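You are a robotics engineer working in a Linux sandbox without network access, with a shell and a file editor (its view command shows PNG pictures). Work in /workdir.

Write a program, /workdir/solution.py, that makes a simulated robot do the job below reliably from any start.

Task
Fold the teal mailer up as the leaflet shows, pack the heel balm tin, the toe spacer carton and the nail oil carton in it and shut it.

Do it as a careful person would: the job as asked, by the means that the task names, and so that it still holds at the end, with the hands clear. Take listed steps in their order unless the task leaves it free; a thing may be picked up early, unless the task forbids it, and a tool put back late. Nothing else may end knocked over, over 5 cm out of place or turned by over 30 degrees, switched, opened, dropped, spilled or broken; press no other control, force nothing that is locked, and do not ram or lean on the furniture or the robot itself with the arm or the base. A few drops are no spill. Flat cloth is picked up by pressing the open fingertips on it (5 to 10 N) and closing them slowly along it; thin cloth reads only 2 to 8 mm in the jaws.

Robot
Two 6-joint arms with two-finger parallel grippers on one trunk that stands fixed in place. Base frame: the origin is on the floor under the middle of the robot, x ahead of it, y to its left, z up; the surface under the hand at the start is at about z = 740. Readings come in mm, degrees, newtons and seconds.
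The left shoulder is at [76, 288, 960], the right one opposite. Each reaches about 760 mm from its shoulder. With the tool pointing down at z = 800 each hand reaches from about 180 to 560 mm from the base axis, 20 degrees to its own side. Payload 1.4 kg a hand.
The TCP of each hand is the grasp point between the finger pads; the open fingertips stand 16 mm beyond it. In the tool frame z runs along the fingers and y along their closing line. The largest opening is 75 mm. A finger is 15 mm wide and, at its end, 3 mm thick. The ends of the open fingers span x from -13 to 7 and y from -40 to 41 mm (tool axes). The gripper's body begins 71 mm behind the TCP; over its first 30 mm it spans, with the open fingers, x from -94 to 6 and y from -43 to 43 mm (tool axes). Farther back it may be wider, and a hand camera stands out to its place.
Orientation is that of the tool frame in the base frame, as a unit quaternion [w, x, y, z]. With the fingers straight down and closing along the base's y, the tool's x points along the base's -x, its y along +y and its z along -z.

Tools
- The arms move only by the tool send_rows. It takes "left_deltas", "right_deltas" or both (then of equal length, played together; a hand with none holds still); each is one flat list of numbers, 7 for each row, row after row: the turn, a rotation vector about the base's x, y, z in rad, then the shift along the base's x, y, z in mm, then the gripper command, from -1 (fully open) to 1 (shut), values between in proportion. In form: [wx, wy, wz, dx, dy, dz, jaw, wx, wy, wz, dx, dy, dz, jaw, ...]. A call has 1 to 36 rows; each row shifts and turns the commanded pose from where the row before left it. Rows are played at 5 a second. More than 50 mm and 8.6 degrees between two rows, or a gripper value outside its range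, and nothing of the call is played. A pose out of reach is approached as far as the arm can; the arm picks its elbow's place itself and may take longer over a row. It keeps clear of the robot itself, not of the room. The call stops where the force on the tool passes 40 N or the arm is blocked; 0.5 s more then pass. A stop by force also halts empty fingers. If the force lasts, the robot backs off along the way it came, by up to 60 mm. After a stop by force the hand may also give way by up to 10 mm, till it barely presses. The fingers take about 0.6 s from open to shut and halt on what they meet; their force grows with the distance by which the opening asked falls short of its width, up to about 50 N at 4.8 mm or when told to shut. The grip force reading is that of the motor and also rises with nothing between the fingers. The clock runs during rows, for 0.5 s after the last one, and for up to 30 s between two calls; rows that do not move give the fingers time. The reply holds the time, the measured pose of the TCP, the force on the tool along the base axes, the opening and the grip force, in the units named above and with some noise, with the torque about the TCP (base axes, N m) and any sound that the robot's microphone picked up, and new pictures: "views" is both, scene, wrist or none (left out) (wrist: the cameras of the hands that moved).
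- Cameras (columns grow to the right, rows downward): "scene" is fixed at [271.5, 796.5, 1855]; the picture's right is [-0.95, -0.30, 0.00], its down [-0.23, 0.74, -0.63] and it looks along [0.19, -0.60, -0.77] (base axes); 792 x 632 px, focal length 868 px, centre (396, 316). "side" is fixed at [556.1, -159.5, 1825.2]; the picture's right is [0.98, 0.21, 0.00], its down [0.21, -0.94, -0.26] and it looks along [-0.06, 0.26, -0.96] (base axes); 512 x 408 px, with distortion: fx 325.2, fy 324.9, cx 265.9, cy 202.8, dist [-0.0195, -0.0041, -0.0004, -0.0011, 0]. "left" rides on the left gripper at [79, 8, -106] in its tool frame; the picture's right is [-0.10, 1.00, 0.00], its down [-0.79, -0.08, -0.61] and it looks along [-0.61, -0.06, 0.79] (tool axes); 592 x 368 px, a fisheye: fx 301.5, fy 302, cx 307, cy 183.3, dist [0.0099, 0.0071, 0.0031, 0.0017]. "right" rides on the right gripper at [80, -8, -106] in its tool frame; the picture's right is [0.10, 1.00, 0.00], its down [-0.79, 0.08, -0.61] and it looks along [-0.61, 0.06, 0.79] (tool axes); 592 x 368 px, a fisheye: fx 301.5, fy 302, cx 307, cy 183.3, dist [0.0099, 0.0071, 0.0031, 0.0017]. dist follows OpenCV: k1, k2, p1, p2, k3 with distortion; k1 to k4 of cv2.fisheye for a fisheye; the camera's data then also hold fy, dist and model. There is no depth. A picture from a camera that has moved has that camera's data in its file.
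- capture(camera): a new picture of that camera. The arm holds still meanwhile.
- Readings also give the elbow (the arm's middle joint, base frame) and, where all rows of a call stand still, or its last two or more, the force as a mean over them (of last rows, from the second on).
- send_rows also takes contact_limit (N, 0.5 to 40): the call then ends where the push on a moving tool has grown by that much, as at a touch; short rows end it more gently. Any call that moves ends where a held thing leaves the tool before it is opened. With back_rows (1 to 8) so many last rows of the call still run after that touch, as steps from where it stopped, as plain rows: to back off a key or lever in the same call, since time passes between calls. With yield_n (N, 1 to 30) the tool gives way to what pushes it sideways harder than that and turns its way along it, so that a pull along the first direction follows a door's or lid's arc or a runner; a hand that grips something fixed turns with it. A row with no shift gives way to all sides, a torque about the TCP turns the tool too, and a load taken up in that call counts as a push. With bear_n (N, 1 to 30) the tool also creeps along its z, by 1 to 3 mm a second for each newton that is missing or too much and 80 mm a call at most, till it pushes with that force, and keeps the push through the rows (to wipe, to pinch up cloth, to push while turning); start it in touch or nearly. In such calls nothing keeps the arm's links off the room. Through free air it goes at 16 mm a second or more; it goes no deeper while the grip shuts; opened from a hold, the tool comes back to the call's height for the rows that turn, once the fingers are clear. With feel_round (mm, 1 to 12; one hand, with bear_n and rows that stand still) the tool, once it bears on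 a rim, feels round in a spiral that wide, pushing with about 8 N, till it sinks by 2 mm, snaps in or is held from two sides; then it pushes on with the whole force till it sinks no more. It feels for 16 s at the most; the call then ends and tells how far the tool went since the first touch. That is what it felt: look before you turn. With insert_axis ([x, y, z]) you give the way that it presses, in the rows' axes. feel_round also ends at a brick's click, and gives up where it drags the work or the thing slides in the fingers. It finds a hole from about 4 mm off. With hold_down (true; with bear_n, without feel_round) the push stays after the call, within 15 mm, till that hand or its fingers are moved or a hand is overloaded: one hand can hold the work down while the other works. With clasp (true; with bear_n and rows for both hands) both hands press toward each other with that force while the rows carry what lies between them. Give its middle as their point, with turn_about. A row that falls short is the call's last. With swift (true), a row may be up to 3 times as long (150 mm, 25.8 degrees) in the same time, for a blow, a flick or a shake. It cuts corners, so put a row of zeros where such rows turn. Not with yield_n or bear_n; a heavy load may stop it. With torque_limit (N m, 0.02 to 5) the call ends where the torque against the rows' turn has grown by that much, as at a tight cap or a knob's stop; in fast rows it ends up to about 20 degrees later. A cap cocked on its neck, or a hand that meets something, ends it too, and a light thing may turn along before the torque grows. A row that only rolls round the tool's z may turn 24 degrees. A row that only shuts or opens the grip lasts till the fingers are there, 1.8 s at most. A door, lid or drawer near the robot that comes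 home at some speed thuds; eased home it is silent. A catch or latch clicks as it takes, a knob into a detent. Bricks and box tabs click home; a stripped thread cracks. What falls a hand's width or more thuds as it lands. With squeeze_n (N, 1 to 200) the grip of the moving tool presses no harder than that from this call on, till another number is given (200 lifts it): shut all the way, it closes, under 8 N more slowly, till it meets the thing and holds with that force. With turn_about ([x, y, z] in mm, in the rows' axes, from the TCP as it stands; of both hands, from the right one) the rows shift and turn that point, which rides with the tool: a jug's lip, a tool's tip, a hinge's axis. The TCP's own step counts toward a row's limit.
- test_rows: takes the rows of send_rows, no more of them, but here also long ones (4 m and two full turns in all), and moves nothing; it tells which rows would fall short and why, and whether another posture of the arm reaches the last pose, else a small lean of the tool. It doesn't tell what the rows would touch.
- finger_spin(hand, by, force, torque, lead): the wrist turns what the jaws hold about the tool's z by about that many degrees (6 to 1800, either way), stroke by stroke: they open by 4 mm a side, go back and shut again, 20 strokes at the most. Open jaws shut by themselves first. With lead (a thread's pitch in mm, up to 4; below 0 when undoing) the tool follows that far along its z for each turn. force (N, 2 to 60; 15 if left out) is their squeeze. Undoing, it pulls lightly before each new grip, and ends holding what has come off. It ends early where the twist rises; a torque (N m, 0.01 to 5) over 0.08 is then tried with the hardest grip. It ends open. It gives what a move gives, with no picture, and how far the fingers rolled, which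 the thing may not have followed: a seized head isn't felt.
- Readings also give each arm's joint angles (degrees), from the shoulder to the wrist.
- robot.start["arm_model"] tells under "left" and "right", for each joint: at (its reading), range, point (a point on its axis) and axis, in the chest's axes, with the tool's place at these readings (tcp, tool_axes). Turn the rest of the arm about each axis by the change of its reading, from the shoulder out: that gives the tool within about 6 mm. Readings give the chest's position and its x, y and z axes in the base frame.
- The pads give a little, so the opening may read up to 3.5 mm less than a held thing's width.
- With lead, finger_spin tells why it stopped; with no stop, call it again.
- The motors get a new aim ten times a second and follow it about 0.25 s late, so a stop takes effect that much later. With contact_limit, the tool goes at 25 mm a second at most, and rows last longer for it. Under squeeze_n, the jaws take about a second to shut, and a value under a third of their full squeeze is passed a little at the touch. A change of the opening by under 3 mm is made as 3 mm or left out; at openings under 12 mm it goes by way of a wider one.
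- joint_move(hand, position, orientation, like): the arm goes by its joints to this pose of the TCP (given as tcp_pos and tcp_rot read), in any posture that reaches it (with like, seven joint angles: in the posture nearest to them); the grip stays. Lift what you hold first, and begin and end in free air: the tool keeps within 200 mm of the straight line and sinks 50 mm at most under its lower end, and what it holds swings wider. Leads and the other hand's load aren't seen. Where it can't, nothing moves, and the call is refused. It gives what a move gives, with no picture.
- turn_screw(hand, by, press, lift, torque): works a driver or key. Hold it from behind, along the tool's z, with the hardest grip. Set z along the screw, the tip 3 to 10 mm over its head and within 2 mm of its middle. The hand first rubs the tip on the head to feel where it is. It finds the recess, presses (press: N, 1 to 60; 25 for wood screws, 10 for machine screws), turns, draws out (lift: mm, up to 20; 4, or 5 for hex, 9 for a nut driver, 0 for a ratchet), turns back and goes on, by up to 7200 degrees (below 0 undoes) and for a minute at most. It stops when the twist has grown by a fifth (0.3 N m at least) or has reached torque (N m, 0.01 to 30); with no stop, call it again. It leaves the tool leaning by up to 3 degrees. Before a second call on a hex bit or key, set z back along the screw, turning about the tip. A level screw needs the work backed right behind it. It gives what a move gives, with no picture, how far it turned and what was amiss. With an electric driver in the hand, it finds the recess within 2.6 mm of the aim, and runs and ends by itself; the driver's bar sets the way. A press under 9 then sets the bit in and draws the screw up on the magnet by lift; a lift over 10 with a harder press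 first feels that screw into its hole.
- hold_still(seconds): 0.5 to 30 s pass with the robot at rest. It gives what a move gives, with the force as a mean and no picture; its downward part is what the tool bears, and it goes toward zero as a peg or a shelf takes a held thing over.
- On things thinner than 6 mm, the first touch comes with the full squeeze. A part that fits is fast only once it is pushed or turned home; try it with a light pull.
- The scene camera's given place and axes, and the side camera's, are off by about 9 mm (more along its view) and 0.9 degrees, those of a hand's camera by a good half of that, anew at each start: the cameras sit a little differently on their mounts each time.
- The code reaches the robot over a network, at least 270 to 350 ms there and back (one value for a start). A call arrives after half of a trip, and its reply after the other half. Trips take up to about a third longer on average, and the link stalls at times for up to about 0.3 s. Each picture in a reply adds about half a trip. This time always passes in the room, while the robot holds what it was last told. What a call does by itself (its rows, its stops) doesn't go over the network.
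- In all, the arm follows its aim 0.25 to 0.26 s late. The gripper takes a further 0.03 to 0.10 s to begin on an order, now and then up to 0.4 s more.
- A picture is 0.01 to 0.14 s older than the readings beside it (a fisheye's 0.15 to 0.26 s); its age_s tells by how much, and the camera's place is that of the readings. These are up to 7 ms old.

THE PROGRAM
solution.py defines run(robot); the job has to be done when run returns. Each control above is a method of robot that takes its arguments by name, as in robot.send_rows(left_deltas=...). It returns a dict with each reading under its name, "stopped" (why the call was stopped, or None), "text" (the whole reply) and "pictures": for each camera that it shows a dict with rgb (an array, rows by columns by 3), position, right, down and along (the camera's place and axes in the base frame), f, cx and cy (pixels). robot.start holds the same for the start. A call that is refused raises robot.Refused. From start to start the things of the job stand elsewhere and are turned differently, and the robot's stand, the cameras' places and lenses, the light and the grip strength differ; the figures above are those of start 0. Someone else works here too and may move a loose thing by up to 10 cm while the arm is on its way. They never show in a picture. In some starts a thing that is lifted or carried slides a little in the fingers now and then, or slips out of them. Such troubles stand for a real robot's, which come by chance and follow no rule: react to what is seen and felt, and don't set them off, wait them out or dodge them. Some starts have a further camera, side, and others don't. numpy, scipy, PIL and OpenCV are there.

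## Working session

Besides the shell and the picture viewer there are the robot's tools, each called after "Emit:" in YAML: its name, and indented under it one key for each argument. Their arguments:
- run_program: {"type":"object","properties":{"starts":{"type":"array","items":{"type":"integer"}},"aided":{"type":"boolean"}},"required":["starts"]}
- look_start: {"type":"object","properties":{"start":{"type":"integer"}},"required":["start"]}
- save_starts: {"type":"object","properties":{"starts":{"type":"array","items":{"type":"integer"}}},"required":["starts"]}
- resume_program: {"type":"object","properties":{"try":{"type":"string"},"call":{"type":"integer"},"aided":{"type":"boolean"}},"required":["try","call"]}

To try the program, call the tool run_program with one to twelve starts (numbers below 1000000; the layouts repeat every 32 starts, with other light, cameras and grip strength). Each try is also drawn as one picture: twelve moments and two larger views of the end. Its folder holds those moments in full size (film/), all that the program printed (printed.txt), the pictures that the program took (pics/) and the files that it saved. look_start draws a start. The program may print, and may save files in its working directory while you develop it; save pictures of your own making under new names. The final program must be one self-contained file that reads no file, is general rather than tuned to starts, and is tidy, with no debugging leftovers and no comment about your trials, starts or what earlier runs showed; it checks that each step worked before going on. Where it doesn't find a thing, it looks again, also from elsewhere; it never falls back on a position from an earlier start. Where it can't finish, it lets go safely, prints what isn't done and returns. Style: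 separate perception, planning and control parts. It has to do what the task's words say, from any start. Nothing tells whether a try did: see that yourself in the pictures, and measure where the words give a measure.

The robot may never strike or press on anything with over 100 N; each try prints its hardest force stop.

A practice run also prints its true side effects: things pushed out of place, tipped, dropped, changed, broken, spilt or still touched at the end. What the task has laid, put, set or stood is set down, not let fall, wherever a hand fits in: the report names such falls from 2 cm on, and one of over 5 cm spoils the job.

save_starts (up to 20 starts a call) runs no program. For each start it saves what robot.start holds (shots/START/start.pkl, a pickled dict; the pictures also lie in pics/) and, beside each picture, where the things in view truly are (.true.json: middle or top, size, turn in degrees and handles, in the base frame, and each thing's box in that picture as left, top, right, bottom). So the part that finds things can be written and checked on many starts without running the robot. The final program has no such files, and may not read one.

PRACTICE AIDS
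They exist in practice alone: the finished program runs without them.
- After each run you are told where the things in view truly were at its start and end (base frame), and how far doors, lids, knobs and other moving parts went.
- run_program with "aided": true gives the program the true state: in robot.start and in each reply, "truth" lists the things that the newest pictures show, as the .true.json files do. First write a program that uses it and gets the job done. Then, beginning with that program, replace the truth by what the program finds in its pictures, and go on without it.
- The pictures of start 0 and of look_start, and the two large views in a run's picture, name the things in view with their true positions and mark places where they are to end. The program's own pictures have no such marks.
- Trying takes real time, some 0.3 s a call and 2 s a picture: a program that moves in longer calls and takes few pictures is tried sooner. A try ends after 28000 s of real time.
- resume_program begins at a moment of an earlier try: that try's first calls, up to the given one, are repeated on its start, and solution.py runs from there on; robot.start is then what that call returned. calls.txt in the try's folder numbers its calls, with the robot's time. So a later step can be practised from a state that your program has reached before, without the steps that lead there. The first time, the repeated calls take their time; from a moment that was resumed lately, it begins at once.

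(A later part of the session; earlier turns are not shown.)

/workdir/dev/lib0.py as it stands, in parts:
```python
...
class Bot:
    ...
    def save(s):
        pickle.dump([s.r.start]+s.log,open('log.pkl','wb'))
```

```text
truly, at the start (base frame, mm): teal mailer middle [448.0, 195.0, 741.0], turned -105.0 degrees; heel balm tin middle [447.0, -228.0, 756.0], turned -54.0 degrees; teal mailer inside top [452.0, 194.0, 743.0], turned -105.0 degrees; toe spacer carton middle [507.0, -174.0, 756.0], turned -49.0 degrees; nail oil carton middle [564.0, -125.0, 757.0], turned -44.0 degrees; teal mailer front wall middle [359.0, 220.0, 741.0], turned to 0.0 degrees (shut 90.0, open 0.0); teal mailer right front ear middle [326.0, 96.0, 741.0], turned to -0.0 degrees (shut 90.0, open 0.0); teal mailer right outer wall middle [413.0, 65.0, 741.0], turned to 0.0 degrees (shut 90.0, open 0.0); teal mailer right wall top middle [403.0, 31.0, 741.0], turned to 0.0 degrees (shut 90.0, open 0.0); teal mailer left front ear middle [393.0, 342.0, 741.0], turned to -0.0 degrees (shut 90.0, open 0.0); teal mailer back wall middle [538.0, 170.0, 741.0], turned to -0.0 degrees (shut 90.0, open 0.0); teal mailer right inner wall middle [394.0, -2.0, 741.0], turned to 0.0 degrees (shut 90.0, open 0.0); teal mailer right back ear middle [503.0, 48.0, 741.0], turned to 0.0 degrees (shut 90.0, open 0.0); teal mailer left outer wall middle [484.0, 325.0, 741.0], turned to 0.0 degrees (shut 90.0, open 0.0); teal mailer left wall top middle [493.0, 359.0, 741.0], turned to 0.0 degrees (shut 90.0, open 0.0); teal mailer left back ear middle [570.0, 294.0, 741.0], turned to 0.0 degrees (shut 90.0, open 0.0)
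truly, at the end (base frame, mm): teal mailer middle [400.0, 113.0, 741.0], turned -91.0 degrees; heel balm tin middle [404.0, 177.0, 752.0], turned -43.0 degrees; teal mailer inside top [404.0, 113.0, 743.0], turned -91.0 degrees; toe spacer carton middle [513.0, -180.0, 756.0], turned -46.0 degrees; nail oil carton middle [567.0, -128.0, 757.0], turned -41.0 degrees; teal mailer left lid wing middle [465.0, 227.0, 865.0], turned to 1.1 degrees (shut 90.0, open 0.0); teal mailer left wall top middle [402.0, 213.0, 805.0], turned to 88.0 degrees (shut 90.0, open 0.0); teal mailer tuck flap middle [467.0, 112.0, 952.0], turned to -1.1 degrees (shut 90.0, open 0.0); teal mailer left front ear middle [368.0, 213.0, 772.0], turned to 89.5 degrees (shut 90.0, open 0.0); teal mailer left outer wall middle [402.0, 216.0, 773.0], turned to 89.6 degrees (shut 90.0, open 0.0); teal mailer left inner wall middle [401.0, 209.0, 774.0], turned to 91.3 degrees (shut 90.0, open 0.0); teal mailer left back ear middle [436.0, 212.0, 772.0], turned to 89.5 degrees (shut 90.0, open 0.0); teal mailer lid middle [464.0, 112.0, 864.0], turned to -2.0 degrees (shut 90.0, open 0.0); teal mailer front wall middle [338.0, 114.0, 773.0], turned to 90.0 degrees (shut 90.0, open 0.0); teal mailer back wall middle [462.0, 112.0, 773.0], turned to 89.9 degrees (shut 90.0, open 0.0); teal mailer right lid wing middle [462.0, -4.0, 865.0], turned to 0.2 degrees (shut 90.0, open 0.0)
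truly, parts that move: teal mailer front wall turns from 90 (shut) to 0 (open) degrees: 0 at the start, 0 to 144.8 on the way, 90 at the end; teal mailer right front ear turns from 90 (shut) to 0 (open) degrees: -0 at the start, -14.2 to 165.2 on the way, 89.5 at the end; teal mailer right outer wall turns from 90 (shut) to 0 (open) degrees: 0 at the start, 0 to 90.4 on the way, 89.6 at the end; teal mailer right wall top turns from 90 (shut) to 0 (open) degrees: 0 at the start, 0 to 98 on the way, 88.7 at the end; teal mailer left front ear turns from 90 (shut) to 0 (open) degrees: -0 at the start, -14.2 to 169 on the way, 89.5 at the end; teal mailer back wall turns from 90 (shut) to 0 (open) degrees: -0 at the start, -0.5 to 157.2 on the way, 89.9 at the end; teal mailer right inner wall turns from 90 (shut) to 0 (open) degrees: 0 at the start, 0 to 110.9 on the way, 90.6 at the end; teal mailer right back ear turns from 90 (shut) to 0 (open) degrees: 0 at the start, -56.6 to 153.9 on the way, 89.5 at the end
Not done: pack the heel balm tin, pack the toe spacer carton, pack the nail oil carton, bend the left wing, bend the right wing, bend the tuck, shut the lid

start 261: the program ran to its end; ended at 886 s after 387 calls; force stops 0; side effects: none; picture: runs/106_start261/film.png
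truly, at the start (base frame, mm): teal mailer middle [393.0, 211.0, 741.0], turned -78.0 degrees; heel balm tin middle [478.0, -283.0, 756.0], turned 33.0 degrees; teal mailer inside top [397.0, 212.0, 743.0], turned -78.0 degrees; toe spacer carton middle [428.0, -219.0, 756.0], turned 38.0 degrees; nail oil carton middle [382.0, -160.0, 757.0], turned 43.0 degrees; order board middle [430.0, -221.0, 744.0], turned 38.0 degrees; teal mailer right front ear middle [331.0, 67.0, 741.0], turned to -0.0 degrees (shut 90.0, open 0.0); teal mailer front wall middle [302.0, 191.0, 741.0], turned to 0.0 degrees (shut 90.0, open 0.0); teal mailer right inner wall middle [437.0, 12.0, 741.0], turned to 0.0 degrees (shut 90.0, open 0.0); teal mailer right outer wall middle [422.0, 80.0, 741.0], turned to 0.0 degrees (shut 90.0, open 0.0); teal mailer right wall top middle [429.0, 45.0, 741.0], turned to 0.0 degrees (shut 90.0, open 0.0); teal mailer left front ear middle [276.0, 316.0, 741.0], turned to -0.0 degrees (shut 90.0, open 0.0); teal mailer right back ear middle [510.0, 107.0, 741.0], turned to 0.0 degrees (shut 90.0, open 0.0); teal mailer back wall middle [484.0, 231.0, 741.0], turned to -0.0 degrees (shut 90.0, open 0.0); teal mailer left outer wall middle [363.0, 343.0, 741.0], turned to 0.0 degrees (shut 90.0, open 0.0); teal mailer left wall top middle [356.0, 377.0, 741.0], turned to 0.0 degrees (shut 90.0, open 0.0)
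truly, at the end (base frame, mm): teal mailer middle [369.0, 83.0, 741.0], turned -86.0 degrees; toe spacer carton middle [378.0, 30.0, 751.0], turned 4.0 degrees; nail oil carton middle [380.0, 78.0, 752.0], turned 7.0 degrees; teal mailer left wall top middle [362.0, 183.0, 805.0], turned to 84.2 degrees (shut 90.0, open 0.0); teal mailer left outer wall middle [362.0, 186.0, 773.0], turned to 89.6 degrees (shut 90.0, open 0.0); teal mailer left front ear middle [328.0, 180.0, 772.0], turned to 89.5 degrees (shut 90.0, open 0.0); teal mailer left lid wing middle [363.0, 174.0, 779.0], turned to 91.0 degrees (shut 90.0, open 0.0); teal mailer left inner wall middle [362.0, 179.0, 774.0], turned to 95.1 degrees (shut 90.0, open 0.0); teal mailer left back ear middle [395.0, 185.0, 771.0], turned to 89.6 degrees (shut 90.0, open 0.0); order board middle [430.0, -221.0, 744.0], turned 38.0 degrees; teal mailer lid middle [369.0, 83.0, 802.0], turned to 91.0 degrees (shut 90.0, open 0.0); teal mailer front wall middle [307.0, 79.0, 773.0], turned to 89.2 degrees (shut 90.0, open 0.0); teal mailer tuck flap middle [310.0, 79.0, 772.0], turned to 88.6 degrees (shut 90.0, open 0.0); teal mailer back wall middle [430.0, 87.0, 773.0], turned to 91.2 degrees (shut 90.0, open 0.0); teal mailer right wall top middle [376.0, -17.0, 805.0], turned to 81.1 degrees (shut 90.0, open 0.0); teal mailer right front ear middle [341.0, -19.0, 772.0], turned to 89.5 degrees (shut 90.0, open 0.0)
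truly, parts that move: teal mailer right front ear turns from 90 (shut) to 0 (open) degrees: -0 at the start, -14 to 172 on the way, 89.5 at the end; teal mailer front wall turns from 90 (shut) to 0 (open) degrees: 0 at the start, 0 to 144.7 on the way, 89.2 at the end; teal mailer right inner wall turns from 90 (shut) to 0 (open) degrees: 0 at the start, 0 to 110.6 on the way, 98.2 at the end; teal mailer right outer wall turns from 90 (shut) to 0 (open) degrees: 0 at the start, 0 to 90.4 on the way, 89.6 at the end; teal mailer right wall top turns from 90 (shut) to 0 (open) degrees: 0 at the start, 0 to 97.5 on the way, 81.1 at the end; teal mailer left front ear turns from 90 (shut) to 0 (open) degrees: -0 at the start, -14 to 170.5 on the way, 89.5 at the end; teal mailer right back ear turns from 90 (shut) to 0 (open) degrees: 0 at the start, -62.6 to 153.9 on the way, 89.6 at the end; teal mailer back wall turns from 90 (shut) to 0 (open) degrees: -0 at the start, -0 to 159 on the way, 91.2 at the end
The mailer is packed and shut.

start 262: the program ran to its end; ended at 985 s after 424 calls; force stops 0; side effects: none; picture: runs/106_start262/film.png
truly, at the start (base frame, mm): teal mailer middle [470.0, 353.0, 741.0], turned -74.0 degrees; heel balm tin middle [423.0, -137.0, 756.0], turned -63.0 degrees; teal mailer inside top [474.0, 354.0, 743.0], turned -74.0 degrees; toe spacer carton middle [492.0, -94.0, 756.0], turned -58.0 degrees; nail oil carton middle [556.0, -55.0, 757.0], turned -53.0 degrees; teal mailer front wall middle [381.0, 328.0, 741.0], turned to 0.0 degrees (shut 90.0, open 0.0); teal mailer right front ear middle [416.0, 206.0, 741.0], turned to -0.0 degrees (shut 90.0, open 0.0); teal mailer right outer wall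 middle [507.0, 223.0, 741.0], turned to 0.0 degrees (shut 90.0, open 0.0); teal mailer left front ear middle [347.0, 451.0, 741.0], turned to -0.0 degrees (shut 90.0, open 0.0); teal mailer right wall top middle [516.0, 190.0, 741.0], turned to 0.0 degrees (shut 90.0, open 0.0); teal mailer right inner wall middle [526.0, 157.0, 741.0], turned to 0.0 degrees (shut 90.0, open 0.0); teal mailer left outer wall middle [433.0, 483.0, 741.0], turned to 0.0 degrees (shut 90.0, open 0.0); teal mailer right back ear middle [593.0, 256.0, 741.0], turned to 0.0 degrees (shut 90.0, open 0.0); teal mailer back wall middle [560.0, 379.0, 741.0], turned to -0.0 degrees (shut 90.0, open 0.0); teal mailer left wall top middle [424.0, 517.0, 741.0], turned to 0.0 degrees (shut 90.0, open 0.0); teal mailer left inner wall middle [414.0, 550.0, 741.0], turned to 0.0 degrees (shut 90.0, open 0.0)
truly, at the end (base frame, mm): teal mailer middle [390.0, 80.0, 741.0], turned -88.0 degrees; heel balm tin middle [385.0, 130.0, 751.0], turned -117.0 degrees; teal mailer inside top [394.0, 80.0, 743.0], turned -88.0 degrees; toe spacer carton middle [396.0, 23.0, 751.0], turned -179.0 degrees; nail oil carton middle [397.0, 73.0, 752.0], turned -176.0 degrees; teal mailer left wall top middle [387.0, 180.0, 805.0], turned to 89.4 degrees (shut 90.0, open 0.0); teal mailer left front ear middle [352.0, 179.0, 772.0], turned to 89.5 degrees (shut 90.0, open 0.0); teal mailer left outer wall middle [387.0, 184.0, 773.0], turned to 89.6 degrees (shut 90.0, open 0.0); teal mailer left lid wing middle [387.0, 172.0, 779.0], turned to 91.4 degrees (shut 90.0, open 0.0); teal mailer left inner wall middle [387.0, 177.0, 774.0], turned to 89.9 degrees (shut 90.0, open 0.0); teal mailer left back ear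 middle [420.0, 182.0, 771.0], turned to 89.6 degrees (shut 90.0, open 0.0); teal mailer lid middle [391.0, 80.0, 802.0], turned to 91.0 degrees (shut 90.0, open 0.0); teal mailer front wall middle [329.0, 78.0, 773.0], turned to 89.2 degrees (shut 90.0, open 0.0); teal mailer tuck flap middle [332.0, 78.0, 772.0], turned to 88.6 degrees (shut 90.0, open 0.0); teal mailer back wall middle [451.0, 82.0, 773.0], turned to 91.2 degrees (shut 90.0, open 0.0); teal mailer right wall top middle [394.0, -20.0, 805.0], turned to 84.5 degrees (shut 90.0, open 0.0)
truly, parts that move: teal mailer front wall turns from 90 (shut) to 0 (open) degrees: 0 at the start, 0 to 144.8 on the way, 89.2 at the end; teal mailer right front ear turns from 90 (shut) to 0 (open) degrees: -0 at the start, -14.3 to 170.3 on the way, 89.5 at the end; teal mailer right outer wall turns from 90 (shut) to 0 (open) degrees: 0 at the start, 0 to 90.4 on the way, 89.6 at the end; teal mailer left front ear turns from 90 (shut) to 0 (open) degrees: -0 at the start, -14.3 to 164.4 on the way, 89.5 at the end; teal mailer right wall top turns from 90 (shut) to 0 (open) degrees: 0 at the start, 0 to 95.5 on the way, 84.5 at the end; teal mailer right inner wall turns from 90 (shut) to 0 (open) degrees: 0 at the start, 0 to 110.7 on the way, 94.9 at the end; teal mailer left outer wall turns from 90 (shut) to 0 (open) degrees: 0 at the start, -0.1 to 90.4 on the way, 89.6 at the end; teal mailer right back ear turns from 90 (shut) to 0 (open) degrees: 0 at the start, -71.8 to 154.2 on the way, 89.6 at the end
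The mailer is packed and shut.

start 263: the program ran to its end; ended at 830 s after 382 calls; force stops 0; side effects: none; picture: runs/106_start263/film.png
truly, at the start (base frame, mm): teal mailer middle [374.0, 121.0, 741.0], turned -104.0 degrees; heel balm tin middle [421.0, -224.0, 756.0], turned -153.0 degrees; teal mailer inside top [378.0, 120.0, 743.0], turned -104.0 degrees; toe spacer carton middle [464.0, -293.0, 756.0], turned -148.0 degrees; nail oil carton middle [504.0, -356.0, 757.0], turned -143.0 degrees; teal mailer right front ear middle [255.0, 19.0, 741.0], turned to -0.0 degrees (shut 90.0, open 0.0); teal mailer right outer wall middle [342.0, -10.0, 741.0], turned to 0.0 degrees (shut 90.0, open 0.0); teal mailer front wall middle [284.0, 143.0, 741.0], turned to 0.0 degrees (shut 90.0, open 0.0); teal mailer right wall top middle [334.0, -44.0, 741.0], turned to 0.0 degrees (shut 90.0, open 0.0); teal mailer right inner wall middle [326.0, -77.0, 741.0], turned to 0.0 degrees (shut 90.0, open 0.0); teal mailer right back ear middle [433.0, -24.0, 741.0], turned to 0.0 degrees (shut 90.0, open 0.0); teal mailer back wall middle [465.0, 99.0, 741.0], turned to -0.0 degrees (shut 90.0, open 0.0); teal mailer left front ear middle [315.0, 267.0, 741.0], turned to -0.0 degrees (shut 90.0, open 0.0); teal mailer left outer wall middle [406.0, 252.0, 741.0], turned to 0.0 degrees (shut 90.0, open 0.0); teal mailer right lid wing middle [527.0, -35.0, 741.0], turned to 0.0 degrees (shut 90.0, open 0.0); teal mailer left wall top middle [414.0, 286.0, 741.0], turned to 0.0 degrees (shut 90.0, open 0.0)
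truly, at the end (base frame, mm): teal mailer middle [381.0, 92.0, 741.0], turned -84.0 degrees; heel balm tin middle [377.0, 146.0, 752.0], turned -101.0 degrees; teal mailer inside top [385.0, 92.0, 743.0], turned -84.0 degrees; toe spacer carton middle [394.0, 38.0, 751.0], turned -173.0 degrees; nail oil carton middle [381.0, 86.0, 752.0], turned -171.0 degrees; teal mailer left wall top middle [371.0, 192.0, 805.0], turned to 84.7 degrees (shut 90.0, open 0.0); teal mailer left outer wall middle [371.0, 195.0, 773.0], turned to 89.6 degrees (shut 90.0, open 0.0); teal mailer left front ear middle [337.0, 188.0, 772.0], turned to 89.5 degrees (shut 90.0, open 0.0); teal mailer left lid wing middle [372.0, 183.0, 779.0], turned to 90.7 degrees (shut 90.0, open 0.0); teal mailer left inner wall middle [371.0, 188.0, 774.0], turned to 94.6 degrees (shut 90.0, open 0.0); teal mailer left back ear middle [404.0, 195.0, 771.0], turned to 89.6 degrees (shut 90.0, open 0.0); order board middle [463.0, -290.0, 744.0], turned -148.0 degrees; teal mailer lid middle [381.0, 92.0, 802.0], turned to 91.0 degrees (shut 90.0, open 0.0); teal mailer front wall middle [320.0, 86.0, 773.0], turned to 89.2 degrees (shut 90.0, open 0.0); teal mailer tuck flap middle [323.0, 86.0, 772.0], turned to 88.6 degrees (shut 90.0, open 0.0); teal mailer back wall middle [442.0, 98.0, 773.0], turned to 91.2 degrees (shut 90.0, open 0.0)
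truly, parts that move: teal mailer right front ear turns from 90 (shut) to 0 (open) degrees: -0 at the start, -13.2 to 168.9 on the way, 89.5 at the end; teal mailer right outer wall turns from 90 (shut) to 0 (open) degrees: 0 at the start, 0 to 90.4 on the way, 89.6 at the end; teal mailer front wall turns from 90 (shut) to 0 (open) degrees: 0 at the start, 0 to 144.2 on the way, 89.2 at the end; teal mailer right wall top turns from 90 (shut) to 0 (open) degrees: 0 at the start, 0 to 98 on the way, 85.7 at the end; teal mailer right inner wall turns from 90 (shut) to 0 (open) degrees: 0 at the start, 0 to 109.7 on the way, 93.7 at the end; teal mailer right back ear turns from 90 (shut) to 0 (open) degrees: 0 at the start, -60.7 to 152.3 on the way, 89.5 at the end; teal mailer back wall turns from 90 (shut) to 0 (open) degrees: -0 at the start, -0 to 158.6 on the way, 91.2 at the end; teal mailer left front ear turns from 90 (shut) to 0 (open) degrees: -0 at the start, -13.2 to 167.1 on the way, 89.5 at the end
The mailer is packed and shut.
```

```bash
cd /workdir && cp solution.py final_106.py; sed -n 128,170p src/70_job.py; sed -n 231,326p src/70_job.py; sed -n 25,93p src/56_moves2.py
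```

```text
        self.floorplan = Floorplan(near, max(np.vstack(self.box.outlines())[:, 0].max() + 25., 700.))

    def find_board(self, seeds):
        self.board.place, _ = find_thing(self.m.pictures, self.m.sight.mean, self.board, seeds, 25.)
        self.m.blocks = [self.board, *self.items]

    def spot(self, item):
        """Searches the latest pictures for an item; tells whether they show it."""
        pictures, state = self.m.pictures, self.m.sight.mean
        seeds = [(*spot, 0.) for spot in strongest_spots(pictures, state, item.colour, item.top, 32, 3, FARTHEST)]
        place, agreement, roll = max(((*find_thing(pictures, state, item.laid(roll, item.bottom), seeds, 20.), roll)
                                      for roll in range(0, 360, 90 if item.handled else 360)), key=lambda fit: fit[1])
        if agreement >= .2:
            self.note(item, place, roll)
        return agreement >= .2

    def note(self, item, place, roll):
        item.place = place
        self.stowed.pop(item, None)
        if self.box.locked and self.box.holds(item):
            self.stowed[item] = self.box.relative(place)
        on_board = self.floorplan is None or self.board.gap(frame_of(place)[1]) == 0.
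        item.lay(roll, CARD if item in self.stowed else self.board.top * on_board)

    def inspect(self, item):
        """Looks from close by at where an item is thought to lie; tells whether it is seen."""
        spot = self.box.absolute(.7 * Y * self.box.relative(item.place)) if self.box.holds(item) else item.place
        if not self.attempt(hover, [dict(spot=spot, swing=swing) for swing in (0, 50, -50)], -10.):
            return False
        self.m.observe('right')
        self.m.park('right')
        return self.spot(item)

    def locate(self, item, closely=False):
        """Looks for an item, if need be also from elsewhere; tells whether it is seen."""
        if self.spot(item) and not closely or closely and self.inspect(item):
            return True
        for q in LOOKOUTS:
            self.m.park('right', q)
            self.m.observe('right')
            if self.spot(item) and (not closely or self.inspect(item)):
                return True
        return False
    def open_ears(self, side):
        return [end for end in ('front', 'back') if self.box[f'{FLANK[side]} {end} ear'] < UPRIGHT]

    def ears_in(self, side):
        return not self.open_ears(side)

    def locked(self, side):
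        return FLANK[side] + ' outer' in self.box.locked

    def side_wall(self, side):
        hand, holder = FLANK[side], FLANK[-side]
        rolled = self.box[hand + ' top'] + self.box[hand + ' inner']
        if self.m.clicks and self.box[hand + ' outer'] > 75. and rolled > 160.:
            self.m.clicks = 0
            return note_locked(self.box, side)
        self.free(hand)
        if (side < 0 or holder not in self.m.grips) and self.bring(FOR_SIDE_WALLS):
            return
        if holder not in self.m.grips:
            self.perform(hold, hand=holder, camera=-side, lean=30., along=-side * 63., tilt=11.)
        raised = self.box[hand + ' outer'] > 25.
        if not raised and self.open_ears(side):
            for end in self.open_ears(side):
                self.perform({'front': fold_front_ear, 'back': fold_back_ear}[end], side=side,
                             angle=self.harder((end, side), 159., 5., 169.))
        elif self.box['back'] < (86. if raised else 80.) - self.count['stand']:
            self.perform(stand_back_wall, side=side, push=self.harder('stand', 3.5, 1., 6.))
        else:
            self.perform(roll_side_wall if raised else raise_side_wall, side=side)

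    def packed(self, item):
        """Whether an item lies in the mailer, clear of where the tuck and the wings will go."""
        if item not in self.stowed:
            return False
        u, v, yaw = self.stowed[item]
        extent = item.half if item.round else np.abs(rz(yaw)[:2, :2]) @ item.half
        return (u - extent[0] > -55. and abs(v) + extent[1] < 86.) or self.count[item] > 1

    def slot(self, item):
        """Where along the mailer an item has most room."""
        def room(v):
            spot = frame_of(self.box.absolute(v * Y))[1]
            return min((other.gap(spot) for other in self.stowed if other is not item), default=0.)

        return max(np.arange(53., -54., -1.), key=room)

    def pack(self, item):
        m = self.m
        if m.grips:
            return self.bring(self.for_packing) or self.free(*SIDE)
        if not m.load and not self.ready_to_take(item):
            return
        v, facings = self.slot(item), (-90, -135, 180) if item.round else (180,)
        self.count[item] += self.stowed.pop(item, None) is not None
        item.handled = True
        if m.load:
            self.perform(put_in, *(dict(facing=facing) for facing in facings), v=v)
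        else:
            self.perform(pack, *(dict(flip=flip, facing=facing, lean=lean) for facing in facings
                                 for lean in ((20, 38) if item.round else (38,)) for flip in item.flips),
                         item=item, v=v)
        item.place = self.box.absolute(v * Y)
        item.lay(item.roll, CARD)
        m.blocks = [self.board, *self.items]
        self.stand_back()
        self.spot(item)

    def ready_to_take(self, item):
        """Finds an item and makes room for taking it; tells whether it is to be taken now."""
        if not self.locate(item, item.handled):
            if not self.box.holds(item):
                raise Trouble(f'the {item.name} is not seen')
            print(f'the {item.name} left the hand over the mailer and is seen nowhere: it may not be packed')
            self.note(item, self.box.absolute(self.slot(item) * Y), 0)
        for other in self.items[self.items.index(item) + 1:]:
            self.spot(other)
        self.find_board([self.board.place])
        return not (self.packed(item) or self.bring(self.for_packing) or self.draw_near(item) or self.make_way(item))

    def draw_near(self, item):
        """Draws the board nearer, but never far out of its place, if an item is out of reach; tells whether it did."""
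        drawn = np.linalg.norm((self.board.place - self.board_home)[:2])
        if np.linalg.norm((item.place - shoulder('right'))[:2]) + drawn < REACH or drawn > 27.:
            return False
        self.count['board'] += 1
        options = [dict(board=self.board, distance=46. - drawn)]
        return self.count['board'] < 5 and self.attempt(draw_board, options, -10.)

    def make_way(self, item):
        """Slides the mailer to the other place for packing if it is in the way of taking an item."""
        room = room_to_take(self.m, item, self.box.place)
        if room >= 10. or room > room_to_take(self.m, item, self.in_reserve.ideal) - 2.:
            return False
        self.for_packing, self.in_reserve = self.in_reserve, self.for_packing
        return self.bring(self.for_packing, exactly=True)

def descend(m, *stages):
    """Goes down stage by stage, so that a hand that is caught on something does not wind up and then strike."""
    for ways in stages:
        m.check_down('right', 'the right hand', 12.)
        m.move('right', *ways)


@tunable(lean=(34, 38, 46), tilt=(-9, 0, 9), skew=(-16, 0, 16))
def pick_up(m, item, flip, lean, tilt, skew):
    """Takes a carton off its middle, so that it will lie farther back in the mailer than the fingers can go."""
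    load, spot = Load(item, flip, lean, tilt), 9. * (not item.disc) * heading(flip)
    turn, origin = frame_of(item.place)
    sides = origin + (spot + np.outer((.5, -.5), load.width * heading(flip + 90.))) @ turn.T
    others = [block for block in m.blocks if block is not item]
    gap = min([33.] + [block.gap(sides).min() for block in others if block.top > item.bottom])
    spare = max(gap - 3., 8.)

    def gripping(height, **more):
        return load.way(spot + height * Z, flip + skew, frame=item.place, **more)

    m.reach('right', gripping(item.top + 45., opening=min(load.width + 30. + .5 * abs(skew), OPEN)))
    m.look_at(item)
    m.blocks = others
    descend(m, [gripping(item.top + 12., opening=min(load.width + spare + .5 * abs(skew), OPEN), step=12.)],
            [gripping(item.bottom + 2., step=6.), Way(opening=load.width + min(spare, 12.), rows=2)], [TOUCH_DOWN])
    m.move('right', Way(opening=load.width, shut=True), still=6, squeeze=item.squeeze)
    held = m.width('right', load.width)
    load.width = min(item.size[1:], key=lambda width: abs(width - held))
    m.check_grip('right', load.width - 5., load.width + 5.)
    m.load = load
    m.move('right', Way(force=NO_FORCE), gripping(item.bottom + 20., step=8.), gripping(item.top + 45.))
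    m.check_grip('right', load.width / 2, OPEN)


def room_to_take(m, item, place):
    """The room that there would be for taking an item, if the mailer stood at a place."""
    trial = Rehearsal(m)
    trial.box.place = place
    return tune(trial, pick_up, [dict(item=item, flip=flip) for flip in item.flips])[1]


def set_down(m, spot, rise, *axes, frame=None):
    load = m.load

    def over(height, **more):
        return load.way(spot + height * Z, *axes, frame=frame, **more)

    m.reach('right', over(rise, shut=True))
    if frame is None:
        m.look('right')
    m.check_grip('right', load.width / 2, OPEN)
    descend(m, [over(rise - 10.), over(55., step=15.)], [over(25., step=15.)], [over(2., step=6.), TOUCH_DOWN])
    m.load = None
    m.move('right', Way(force=-Z, opening=load.width + 8., shut=False, rows=3), over(25., force=NO_FORCE, step=8.),
           over(rise))


@tunable(u=(-9, -4, 2), shift=(-3, 0, 3), swing=(-12, 0, 12), more_lean=(-12, -4, 12), more_tilt=(-15, 0, 15))
def put_in(m, v, facing, u, shift, swing, more_lean, more_tilt):
    """Sets the load down on the mailer's base, with the camera toward the azimuth `facing`."""
    set_down(m, vec(u, v + shift, CARD), 95., facing + swing, more_lean, more_tilt)


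@tunable(**dict(pick_up.limits, lean=(-15, 38, 49)), **put_in.limits)
def pack(m, item, flip, lean, tilt, skew, **placing):
    pick_up(m, item, flip, lean, tilt, skew)
    put_in(m, **placing)
```

```bash
cd /workdir && for s in 260 259; do echo "== $s"; ls runs/106_start$s/pics | grep png | awk -F_ '$1>150' | sed 's/.png//; s/_scene/s/; s/_left/l/; s/_right/r/' | tr '\n' ' '; echo; done; tail -22 runs/106_start254/calls.txt | tr '\n' ';'; ls runs/106_start254/pics | grep png | tail -12 | tr '\n' ' '
```

```text
== 260
151r 153s 154r 160s 161l 167s 168l 172s 173l 174r 177s 178l 182s 183l 184r 190s 191r 199s 200l 201r 203s 204l 210s 211r 215s 216r 221s 222l 223r 225s 226r 230s 231l 232r 234s 235r 242s 243l 244r 246s 247l 248r 251s 252r 256s 257l 258r 260s 261r 271s 272l 273r 278s 279l 286s 287l 288r 290s 291l 302s 303l 304r 306s 307l 308r 317s 318l 319r 321r 328s 329r 336s 337l 338r 339s 340l 341r 343s 344r 347s 348r 356s 357l 358r 360s 361r 364s 365r 373s 374l 375r 377s 378r 381s 382r 390s 391l 392r 394s 395r 398s 399r 407s 408l 409r 412s 413r 416s 417r 425s 426l 427r 429s 430r 433s 434r 442s 443l 444r 446s 447r 450s 451r 459s 460l 461r 463s 464r 467s 468r 476s 477l 478r 480s 481r 484s 485r 493s 494l 495r 497s 498r 501s 502r 510s 511l 512r 514s 515r 518s 519r 527s 528l 529r 531s 532r 535s 536r 544s 545l 546r 548s 549r 552s 553r 561s 562l 563r 564s 565l 566r 
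== 259
152s 153l 157s 158l 159r 164s 165l 171s 172r 176s 177r 181s 182l 183r 185s 186r 190s 191l 192r 194s 195r 202s 203l 204r 206s 207l 208r 210s 211r 215s 216l 217r 219s 220r 232s 233l 234r 239s 240l 247s 248l 249r 251s 252l 279s 280l 281r 283s 284r 290s 291l 317s 318l 319r 321s 322r 328s 329l 336s 337l 338r 340s 341l 348s 349l 350r 352s 353l 360s 361l 362r 364s 365l 372s 373l 374r 376s 377l 384s 385l 386r 388s 389l 396s 397l 398r 400s 401l 408s 409l 410r 412s 413l 420s 421l 422r 424s 425l 432s 433l 434r 436s 437l 444s 445l 446r 448s 449l 456s 457l 458r 460s 461l 468s 469l 470r 472s 473l 480s 481l 482r 487s 488l 489r 
351 803.0 s send_rows;352 804.4 s send_rows;353 805.9 s send_rows;354 807.8 s send_rows;355 810.9 s send_rows;356 814.2 s send_rows;357 818.7 s send_rows;358 819.0 s capture;359 819.6 s capture;360 820.2 s capture;361 826.7 s send_rows;362 828.2 s send_rows;363 828.5 s capture;364 829.2 s capture;365 833.2 s send_rows;366 835.7 s send_rows;367 836.0 s capture;368 836.6 s capture;369 842.8 s send_rows;370 843.1 s capture;371 843.7 s capture;372 844.2 s capture;373_scene.png 374_left.png 386_scene.png 387_left.png 388_right.png 391_scene.png 392_right.png 395_scene.png 396_right.png 398_scene.png 399_left.png 400_right.png 
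```

```bash
cd /workdir && python3 - <<'P'
from PIL import Image, ImageDraw
import glob
L=[(260,338),(260,344),(260,348),(260,433),(254,392),(254,396),(254,395),(254,399),(259,252),(259,280),(259,318),(259,329),(259,337),(259,341),(259,401),(259,482)]
W=Image.new('RGB',(4*440,4*274))
for i,(s,n) in enumerate(L):
    im=Image.open(glob.glob(f'runs/106_start{s}/pics/{n:03d}_*.png')[0]).convert('RGB')
    if im.size[0]>700: im=im.crop((220,260,580,484))
    im=im.resize((440,274),Image.LANCZOS); ImageDraw.Draw(im).text((4,4),f'{s}:{n}',fill='red')
    W.paste(im,(440*(i%4),274*(i//4)))
W.save('v/a.png')
P
```

```text
(no output)
```

View /workdir/v/a.png

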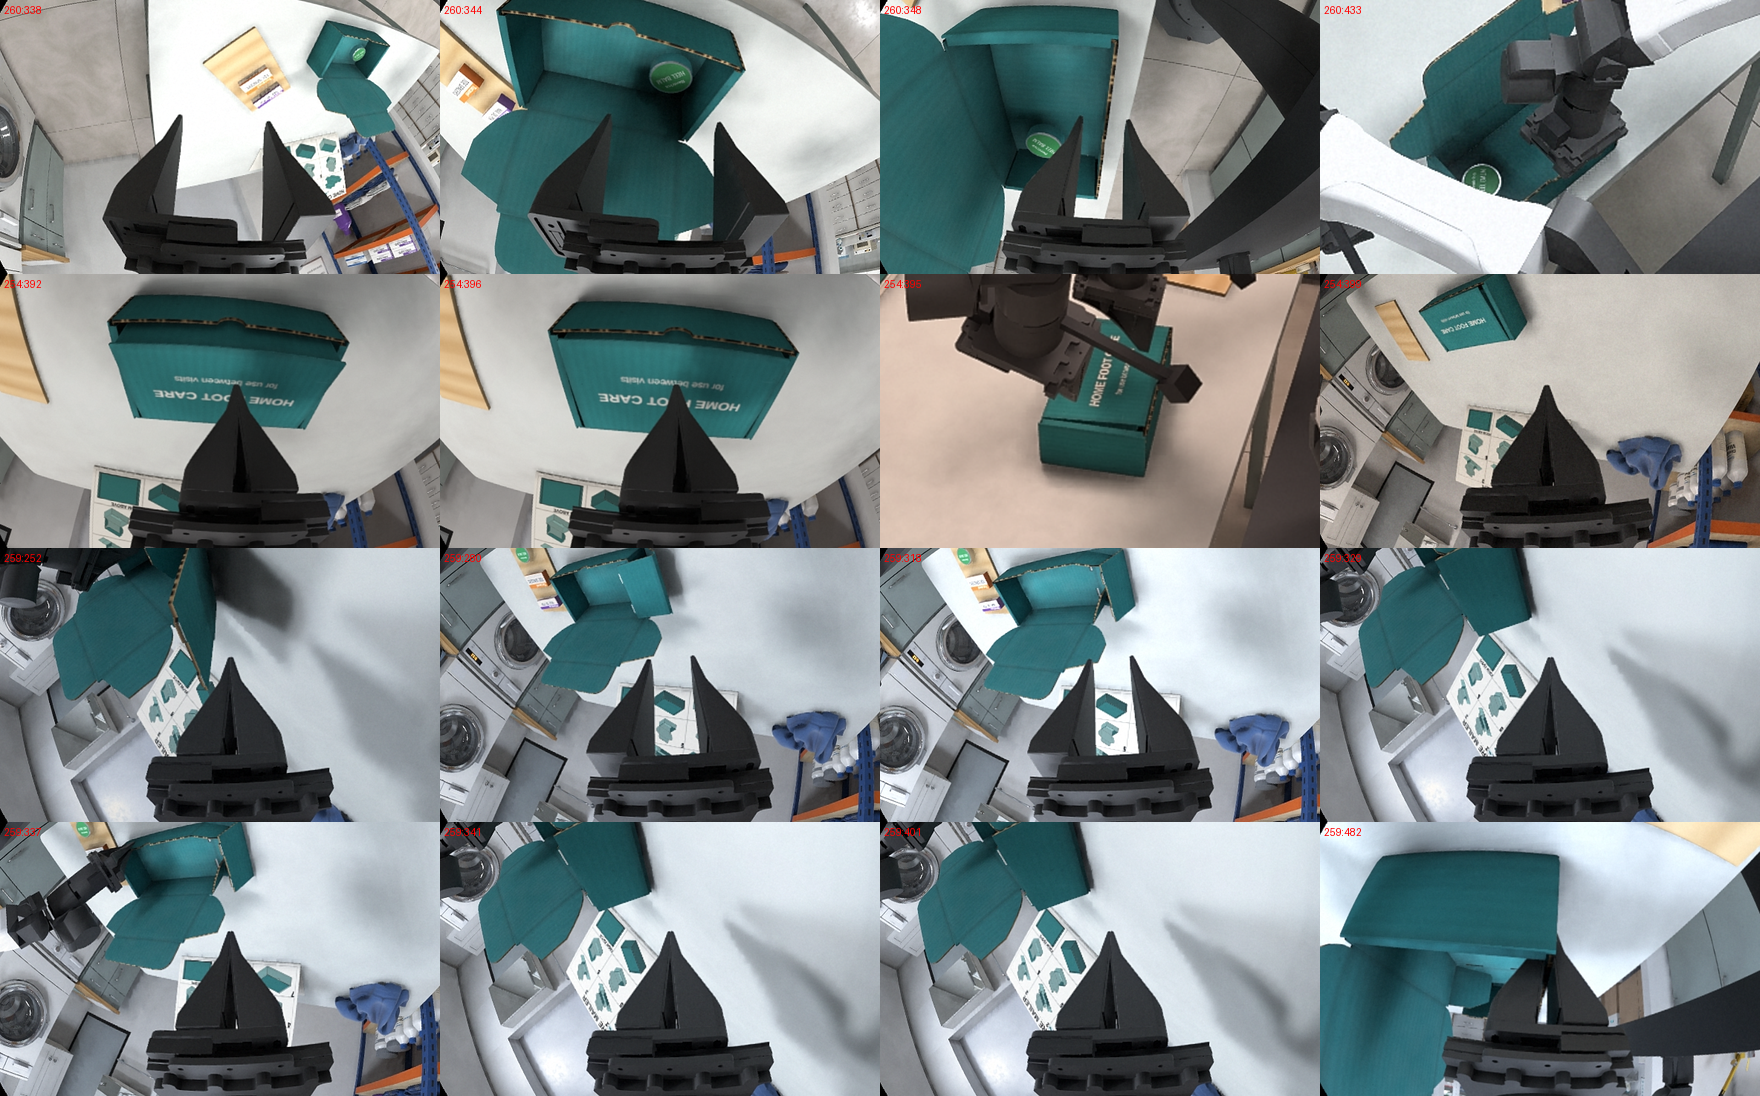

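```bash
cd /workdir && grep -n "^def \|^class " src/55_moves.py; awk '/^def lift_off/{p=1} p' src/55_moves.py | sed -n '1,400p' | awk '/def raise_side_wall/{q=1} q||/tunable/' | sed -n 1,150p; sed -n 200,216p src/60_control.py; sed -n 232,300p runs/106_start259/calls.txt | sed 's/ s send_rows//; s/ s capture/c/' | tr '\n' ';'; ls runs/106_start259/film
```

```text
9:def rest_after(angle):
14:def posture(lean_u, lean_v, camera):
19:def leaning(azimuth, lean, tilt):
24:def tip_corner(R, direction):
30:class Fork:
62:def press_down(m, hand, spot, R, opening, force):
70:def drag_blank(m, hand, route, u, v, lean, camera):
84:def land_on(m, hand, spot, force):
98:def pry_up(m, hand, camera, lean, along, tilt, level):
124:def take_hold(m, hand, fork, tilt, deepest):
158:def clamped(fork, radius, angle, **more):
164:def swing_to(m, fork, radius, angle, **more):
170:def let_go(m, hand, fork, radius, tilt, rest):
182:def hold(m, hand, camera, lean, along, tilt, route=()):
192:def slide(m, hand, route):
197:def release(m, hand):
205:def carry(m, hand, **how):
211:def set_front_wall(m, hand, camera, lean, along, tilt, angle):
219:def lift_off(m, hand, distance=40.):
225:def back_away(m, hand, back, up):
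230:def fingertip_on(m, name, u, v, folds, R, force, **more):
237:def pin_for_lid(m, u, v, lean_u, lean_v, camera):
248:def lift_lid(m, lean, azimuth, gently, push=8., angle=55.):
278:def set_back_wall(m, first_lean, last_lean, first_along, last_along, last_tilt, angle):
317:def sweep_limits(first, last):
324:def sweep(m, side, name, spots, moment, angle, postures, giving=0., brace=0.):
353:def fold_front_ear(m, side, angle, **postures):
359:def fold_back_ear(m, side, angle, **postures):
364:def tip_up(m, hand, side, angle):
371:def side_panels(side):
375:def note_locked(box, side):
379:def on_side_wall(m, side, lean, along, wall, roll, radius, tilt, opening, force):
389:def raise_side_wall(m, side, lean, along):
409:def roll_side_wall(m, side, lean, along, first_lean):
451:def open_and_leave(m, hand, opening=40., back=62., up=0.):
458:def stand_back_wall(m, side, lean_u, lean_v, camera, push):
@tunable(back=(0, 50, 60), up=(0, 20, 70))
@tunable(u=(-25, -21, -14), v=(10, 27, 50), lean_u=(-42, -38, -30), lean_v=(-10, 12, 25), camera=(70, 80, 100))
@tunable(lean=(-25, 0, 45), azimuth=(180, 185, 200))
@tunable(first_lean=(-25, 16, 35), last_lean=(-25, 10, 35), first_along=(10, 50, 70), last_along=(10, 50, 70),
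@tunable(**sweep_limits((-9, 50, 95), (-1, 44, 128)))
@tunable(**sweep_limits((7, 56, 181), (-25, 26, 266)))
@tunable(lean=(-10, 29, 45), along=(-35, -8, 35))
def raise_side_wall(m, side, lean, along):
    """While the other hand tips the mailer, the fingers get under a side wall and swing it up."""
    def pushing(wall, roll, radius, tilt, force):
        return on_side_wall(m, side, lean, along, wall, roll, radius, tilt, 0., force)

    hand, under = FLANK[side], vec(along, side * 212., 12.)
    first = pushing(0., 0., 40., 52., 0.)
    m.reach(hand, Way(under + vec(0., side * 50., 35.), first.R, first.point, 0.,
                      touch=dict.fromkeys(side_panels(side), ANYHOW)))
    m.look(hand)
    tip_up(m, OTHER[hand], side, 11.)
    m.move(hand, Way(under + side * 35 * Y, folds={hand + ' outer': 20.}), Way(under))
    m.move(hand, pushing(28., 5., 42., 52., 1.5))
    tip_up(m, OTHER[hand], side, -11.)
    last = pushing(rest_after(90.), 0., 42., 52., 0.)
    m.move(hand, pushing(45., 8., 42., 52., 1.7), pushing(65., 8., 38., 48., 1.8), pushing(90., 10., 30., 42., 2.5),
           pushing(65., 4., 38., 48., .8), last, Way(last.at + side * 45 * Y))


@tunable(lean=(48, 49, 51), along=(26, 36, 40), first_lean=(-10, 29, 50))
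def roll_side_wall(m, side, lean, along, first_lean):
    """Rolls a raised side wall over the ears and presses its tabs home with a sliding pinch and the palm."""
    hand = FLANK[side]
    outer, top, inner, *_ = side_panels(side)
    fork, rolled = Fork(outer, -side, lean, 0.), m.box[top] + m.box[inner]

    def pushing(wall, roll, *more):
        share = np.clip((wall + roll - 50.) / 110., 0., 1.)
        return on_side_wall(m, side, first_lean + share * (lean - first_lean), along - 40. * (1. - share),
                            wall, max(roll, rolled), *more)

    def outside():
        return pushing(m.box[outer], 0., 42., 52., 0., 0.)

    first = outside()
    m.reach(hand, Way(first.at + vec(0., side * 40., rolled / 3), first.R, first.point, 0.,
                      touch=dict.fromkeys(side_panels(side), WITH_PALM)))
    m.look(hand)
    m.move(hand, outside(), pushing(max(65., m.box[outer]), 8., 38., 48., 0., 1.), pushing(88., 10., 42., 35., 0., 2.))
    m.move(hand, pushing(92., 45., 47., 25., 60., 4.), pushing(92., 70., 47., 18., 70., 4.),
           pushing(91., 95., 47., 12., 64., 4.))

    def pinching(roll, tilt):
        way = pushing(90., roll, 47., tilt, 0., 0.)
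        way.opening = (HALF_WIDTH + CARD / 2 - side * way.at[1]) / cos(tilt) + 2.
        way.point, way.force = fork.inner(way.opening), 4. * cos(roll - 90.) * -Z - Z
        return way

    m.move(hand, pinching(115., 10.), pinching(135., 6.), pinching(155., 3.))
    seat = vec(along - (TIP - PALM)[2] * sin(lean), side * 99.8, WALL + CARD + 4.)
    m.move(hand, Way(seat - side * 6 * Y + 6 * Z, fork.axes(0.), PALM, 23., force=-Z, step=4.))
    for squeeze, push in m.until_clicks(2, ((12., 22.), (9., 28.), (15., 30.), (7., 30.))):
        m.move(hand, Way(force=-Z), Way(opening=23., shut=False, rows=2), Way(seat - side * 4 * Y + 13 * Z))
        m.move(hand, Way(seat + 13 * Z, opening=9., shut=True, folds={top: 90., inner: 90.}), still=3,
               squeeze=HARDEST_GRIP)
        m.move(hand, Way(rows=2), Way(seat, force=-push * Z), still=3, squeeze=squeeze)
    m.move(hand, Way(force=-6 * Z))
    m.move(hand, Way(opening=9., shut=True), still=2, squeeze=HARDEST_GRIP)
    note_locked(m.box, side)
    m.grips[hand] = open_and_leave, 30., 65., 40.


def open_and_leave(m, hand, opening=40., back=62., up=0.):
    m.move(hand, Way(force=NO_FORCE), Way(opening=opening, shut=False, rows=3))
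    at, R = m.here(hand)
    m.move(hand, Way(at + up * Z - back * R[:, 2]))


@tunable(lean_u=(0, 12, 45), lean_v=(10, 62, 65), camera=(60, 179, 300))
def stand_back_wall(m, side, lean_u, lean_v, camera, push):
    """Nudges the back wall on until its ears rest on the base."""
    hand, R = FLANK[side], posture(lean_u, side * lean_v, side * camera)

    def pushing(angle, force):
        return fingertip_on(m, 'back', 108., side * 88., {'back': angle}, R, force, step=8.)

    clear = pushing(m.box['back'], 0.)
    m.reach(hand, Way(clear.at + 18 * X - 40 * R[:, 2], R, clear.point, 0.,
                      touch=dict.fromkeys(('back', 'lid', hand + ' wing'), FROM_OUTSIDE)))
    m.look(hand)
    m.move(hand, Way(pushing(m.box['back'], 0.).at + 18 * X), pushing(m.box['back'], 0.), pushing(93., push), still=1)
    m.push_home(hand, -X, push + 2.)
    m.move(hand, Way(pushing(90., 0.).at + 18 * X, force=NO_FORCE), Way(clear.at + 18 * X - 40 * R[:, 2]))
    def relax(self):
        for hand in sorted(SIDE, key=lambda h: h in self.grips):
            if self.stance[hand].force.any():
                self.move(hand, Way(force=NO_FORCE), still=1)

    def withdraw(self, hand):
        """Lets go of the mailer and backs away; an item stays in the fingers."""
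        if self.is_at(hand, PARK):
            return
        width = self.reading[hand + '_width']
        self.grips.pop(hand, None)
        if hand == 'right' and width < 10.:
            self.lose_load()
        if not self.carries(hand) and (width > .3 or self.stance[hand].shut):
            self.move(hand, Way(opening=np.clip(width + 12., 26., OPEN), shut=False, rows=4))
        back_away(self, **tune(self, back_away, [dict(hand=hand)], trials=40)[0])

232 552.2;233 555.8;234 557.5;235 561.1;236 564.4;237 566.1;238 570.0;239 574.2;240 575.9;241 579.9;242 583.0;243 584.5;244 586.4;245 588.5;246 590.5;247 592.4;248 596.1;249 600.0;250 600.4c;251 601.0c;252 601.5c;253 612.0;254 612.4c;255 612.9c;256 617.3;257 619.1;258 620.3;259 621.4;260 624.5;261 624.9c;262 625.5c;263 628.6;264 631.3;265 633.3;266 639.1;267 640.8;268 642.5;269 645.7;270 648.8;271 650.4;272 654.2;273 657.7;274 659.4;275 663.2;276 666.9;277 668.7;278 672.5;279 675.6;280 677.0;281 679.3;282 681.2;283 683.4;284 685.3;285 688.8;286 692.7;287 693.1c;288 693.8c;289 694.3c;290 704.9;291 705.3c;292 705.9c;293 710.3;294 712.2;295 713.2;296 714.3;297 718.4;298 718.9c;299 719.5c;300 721.7;00_0s.png
01_123s.png
02_243s.png
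03_441s.png
04_531s.png
05_735s.png
06_785s.png
07_860s.png
08_909s.png
09_983s.png
10_1016s.png
11_1050s.png
```

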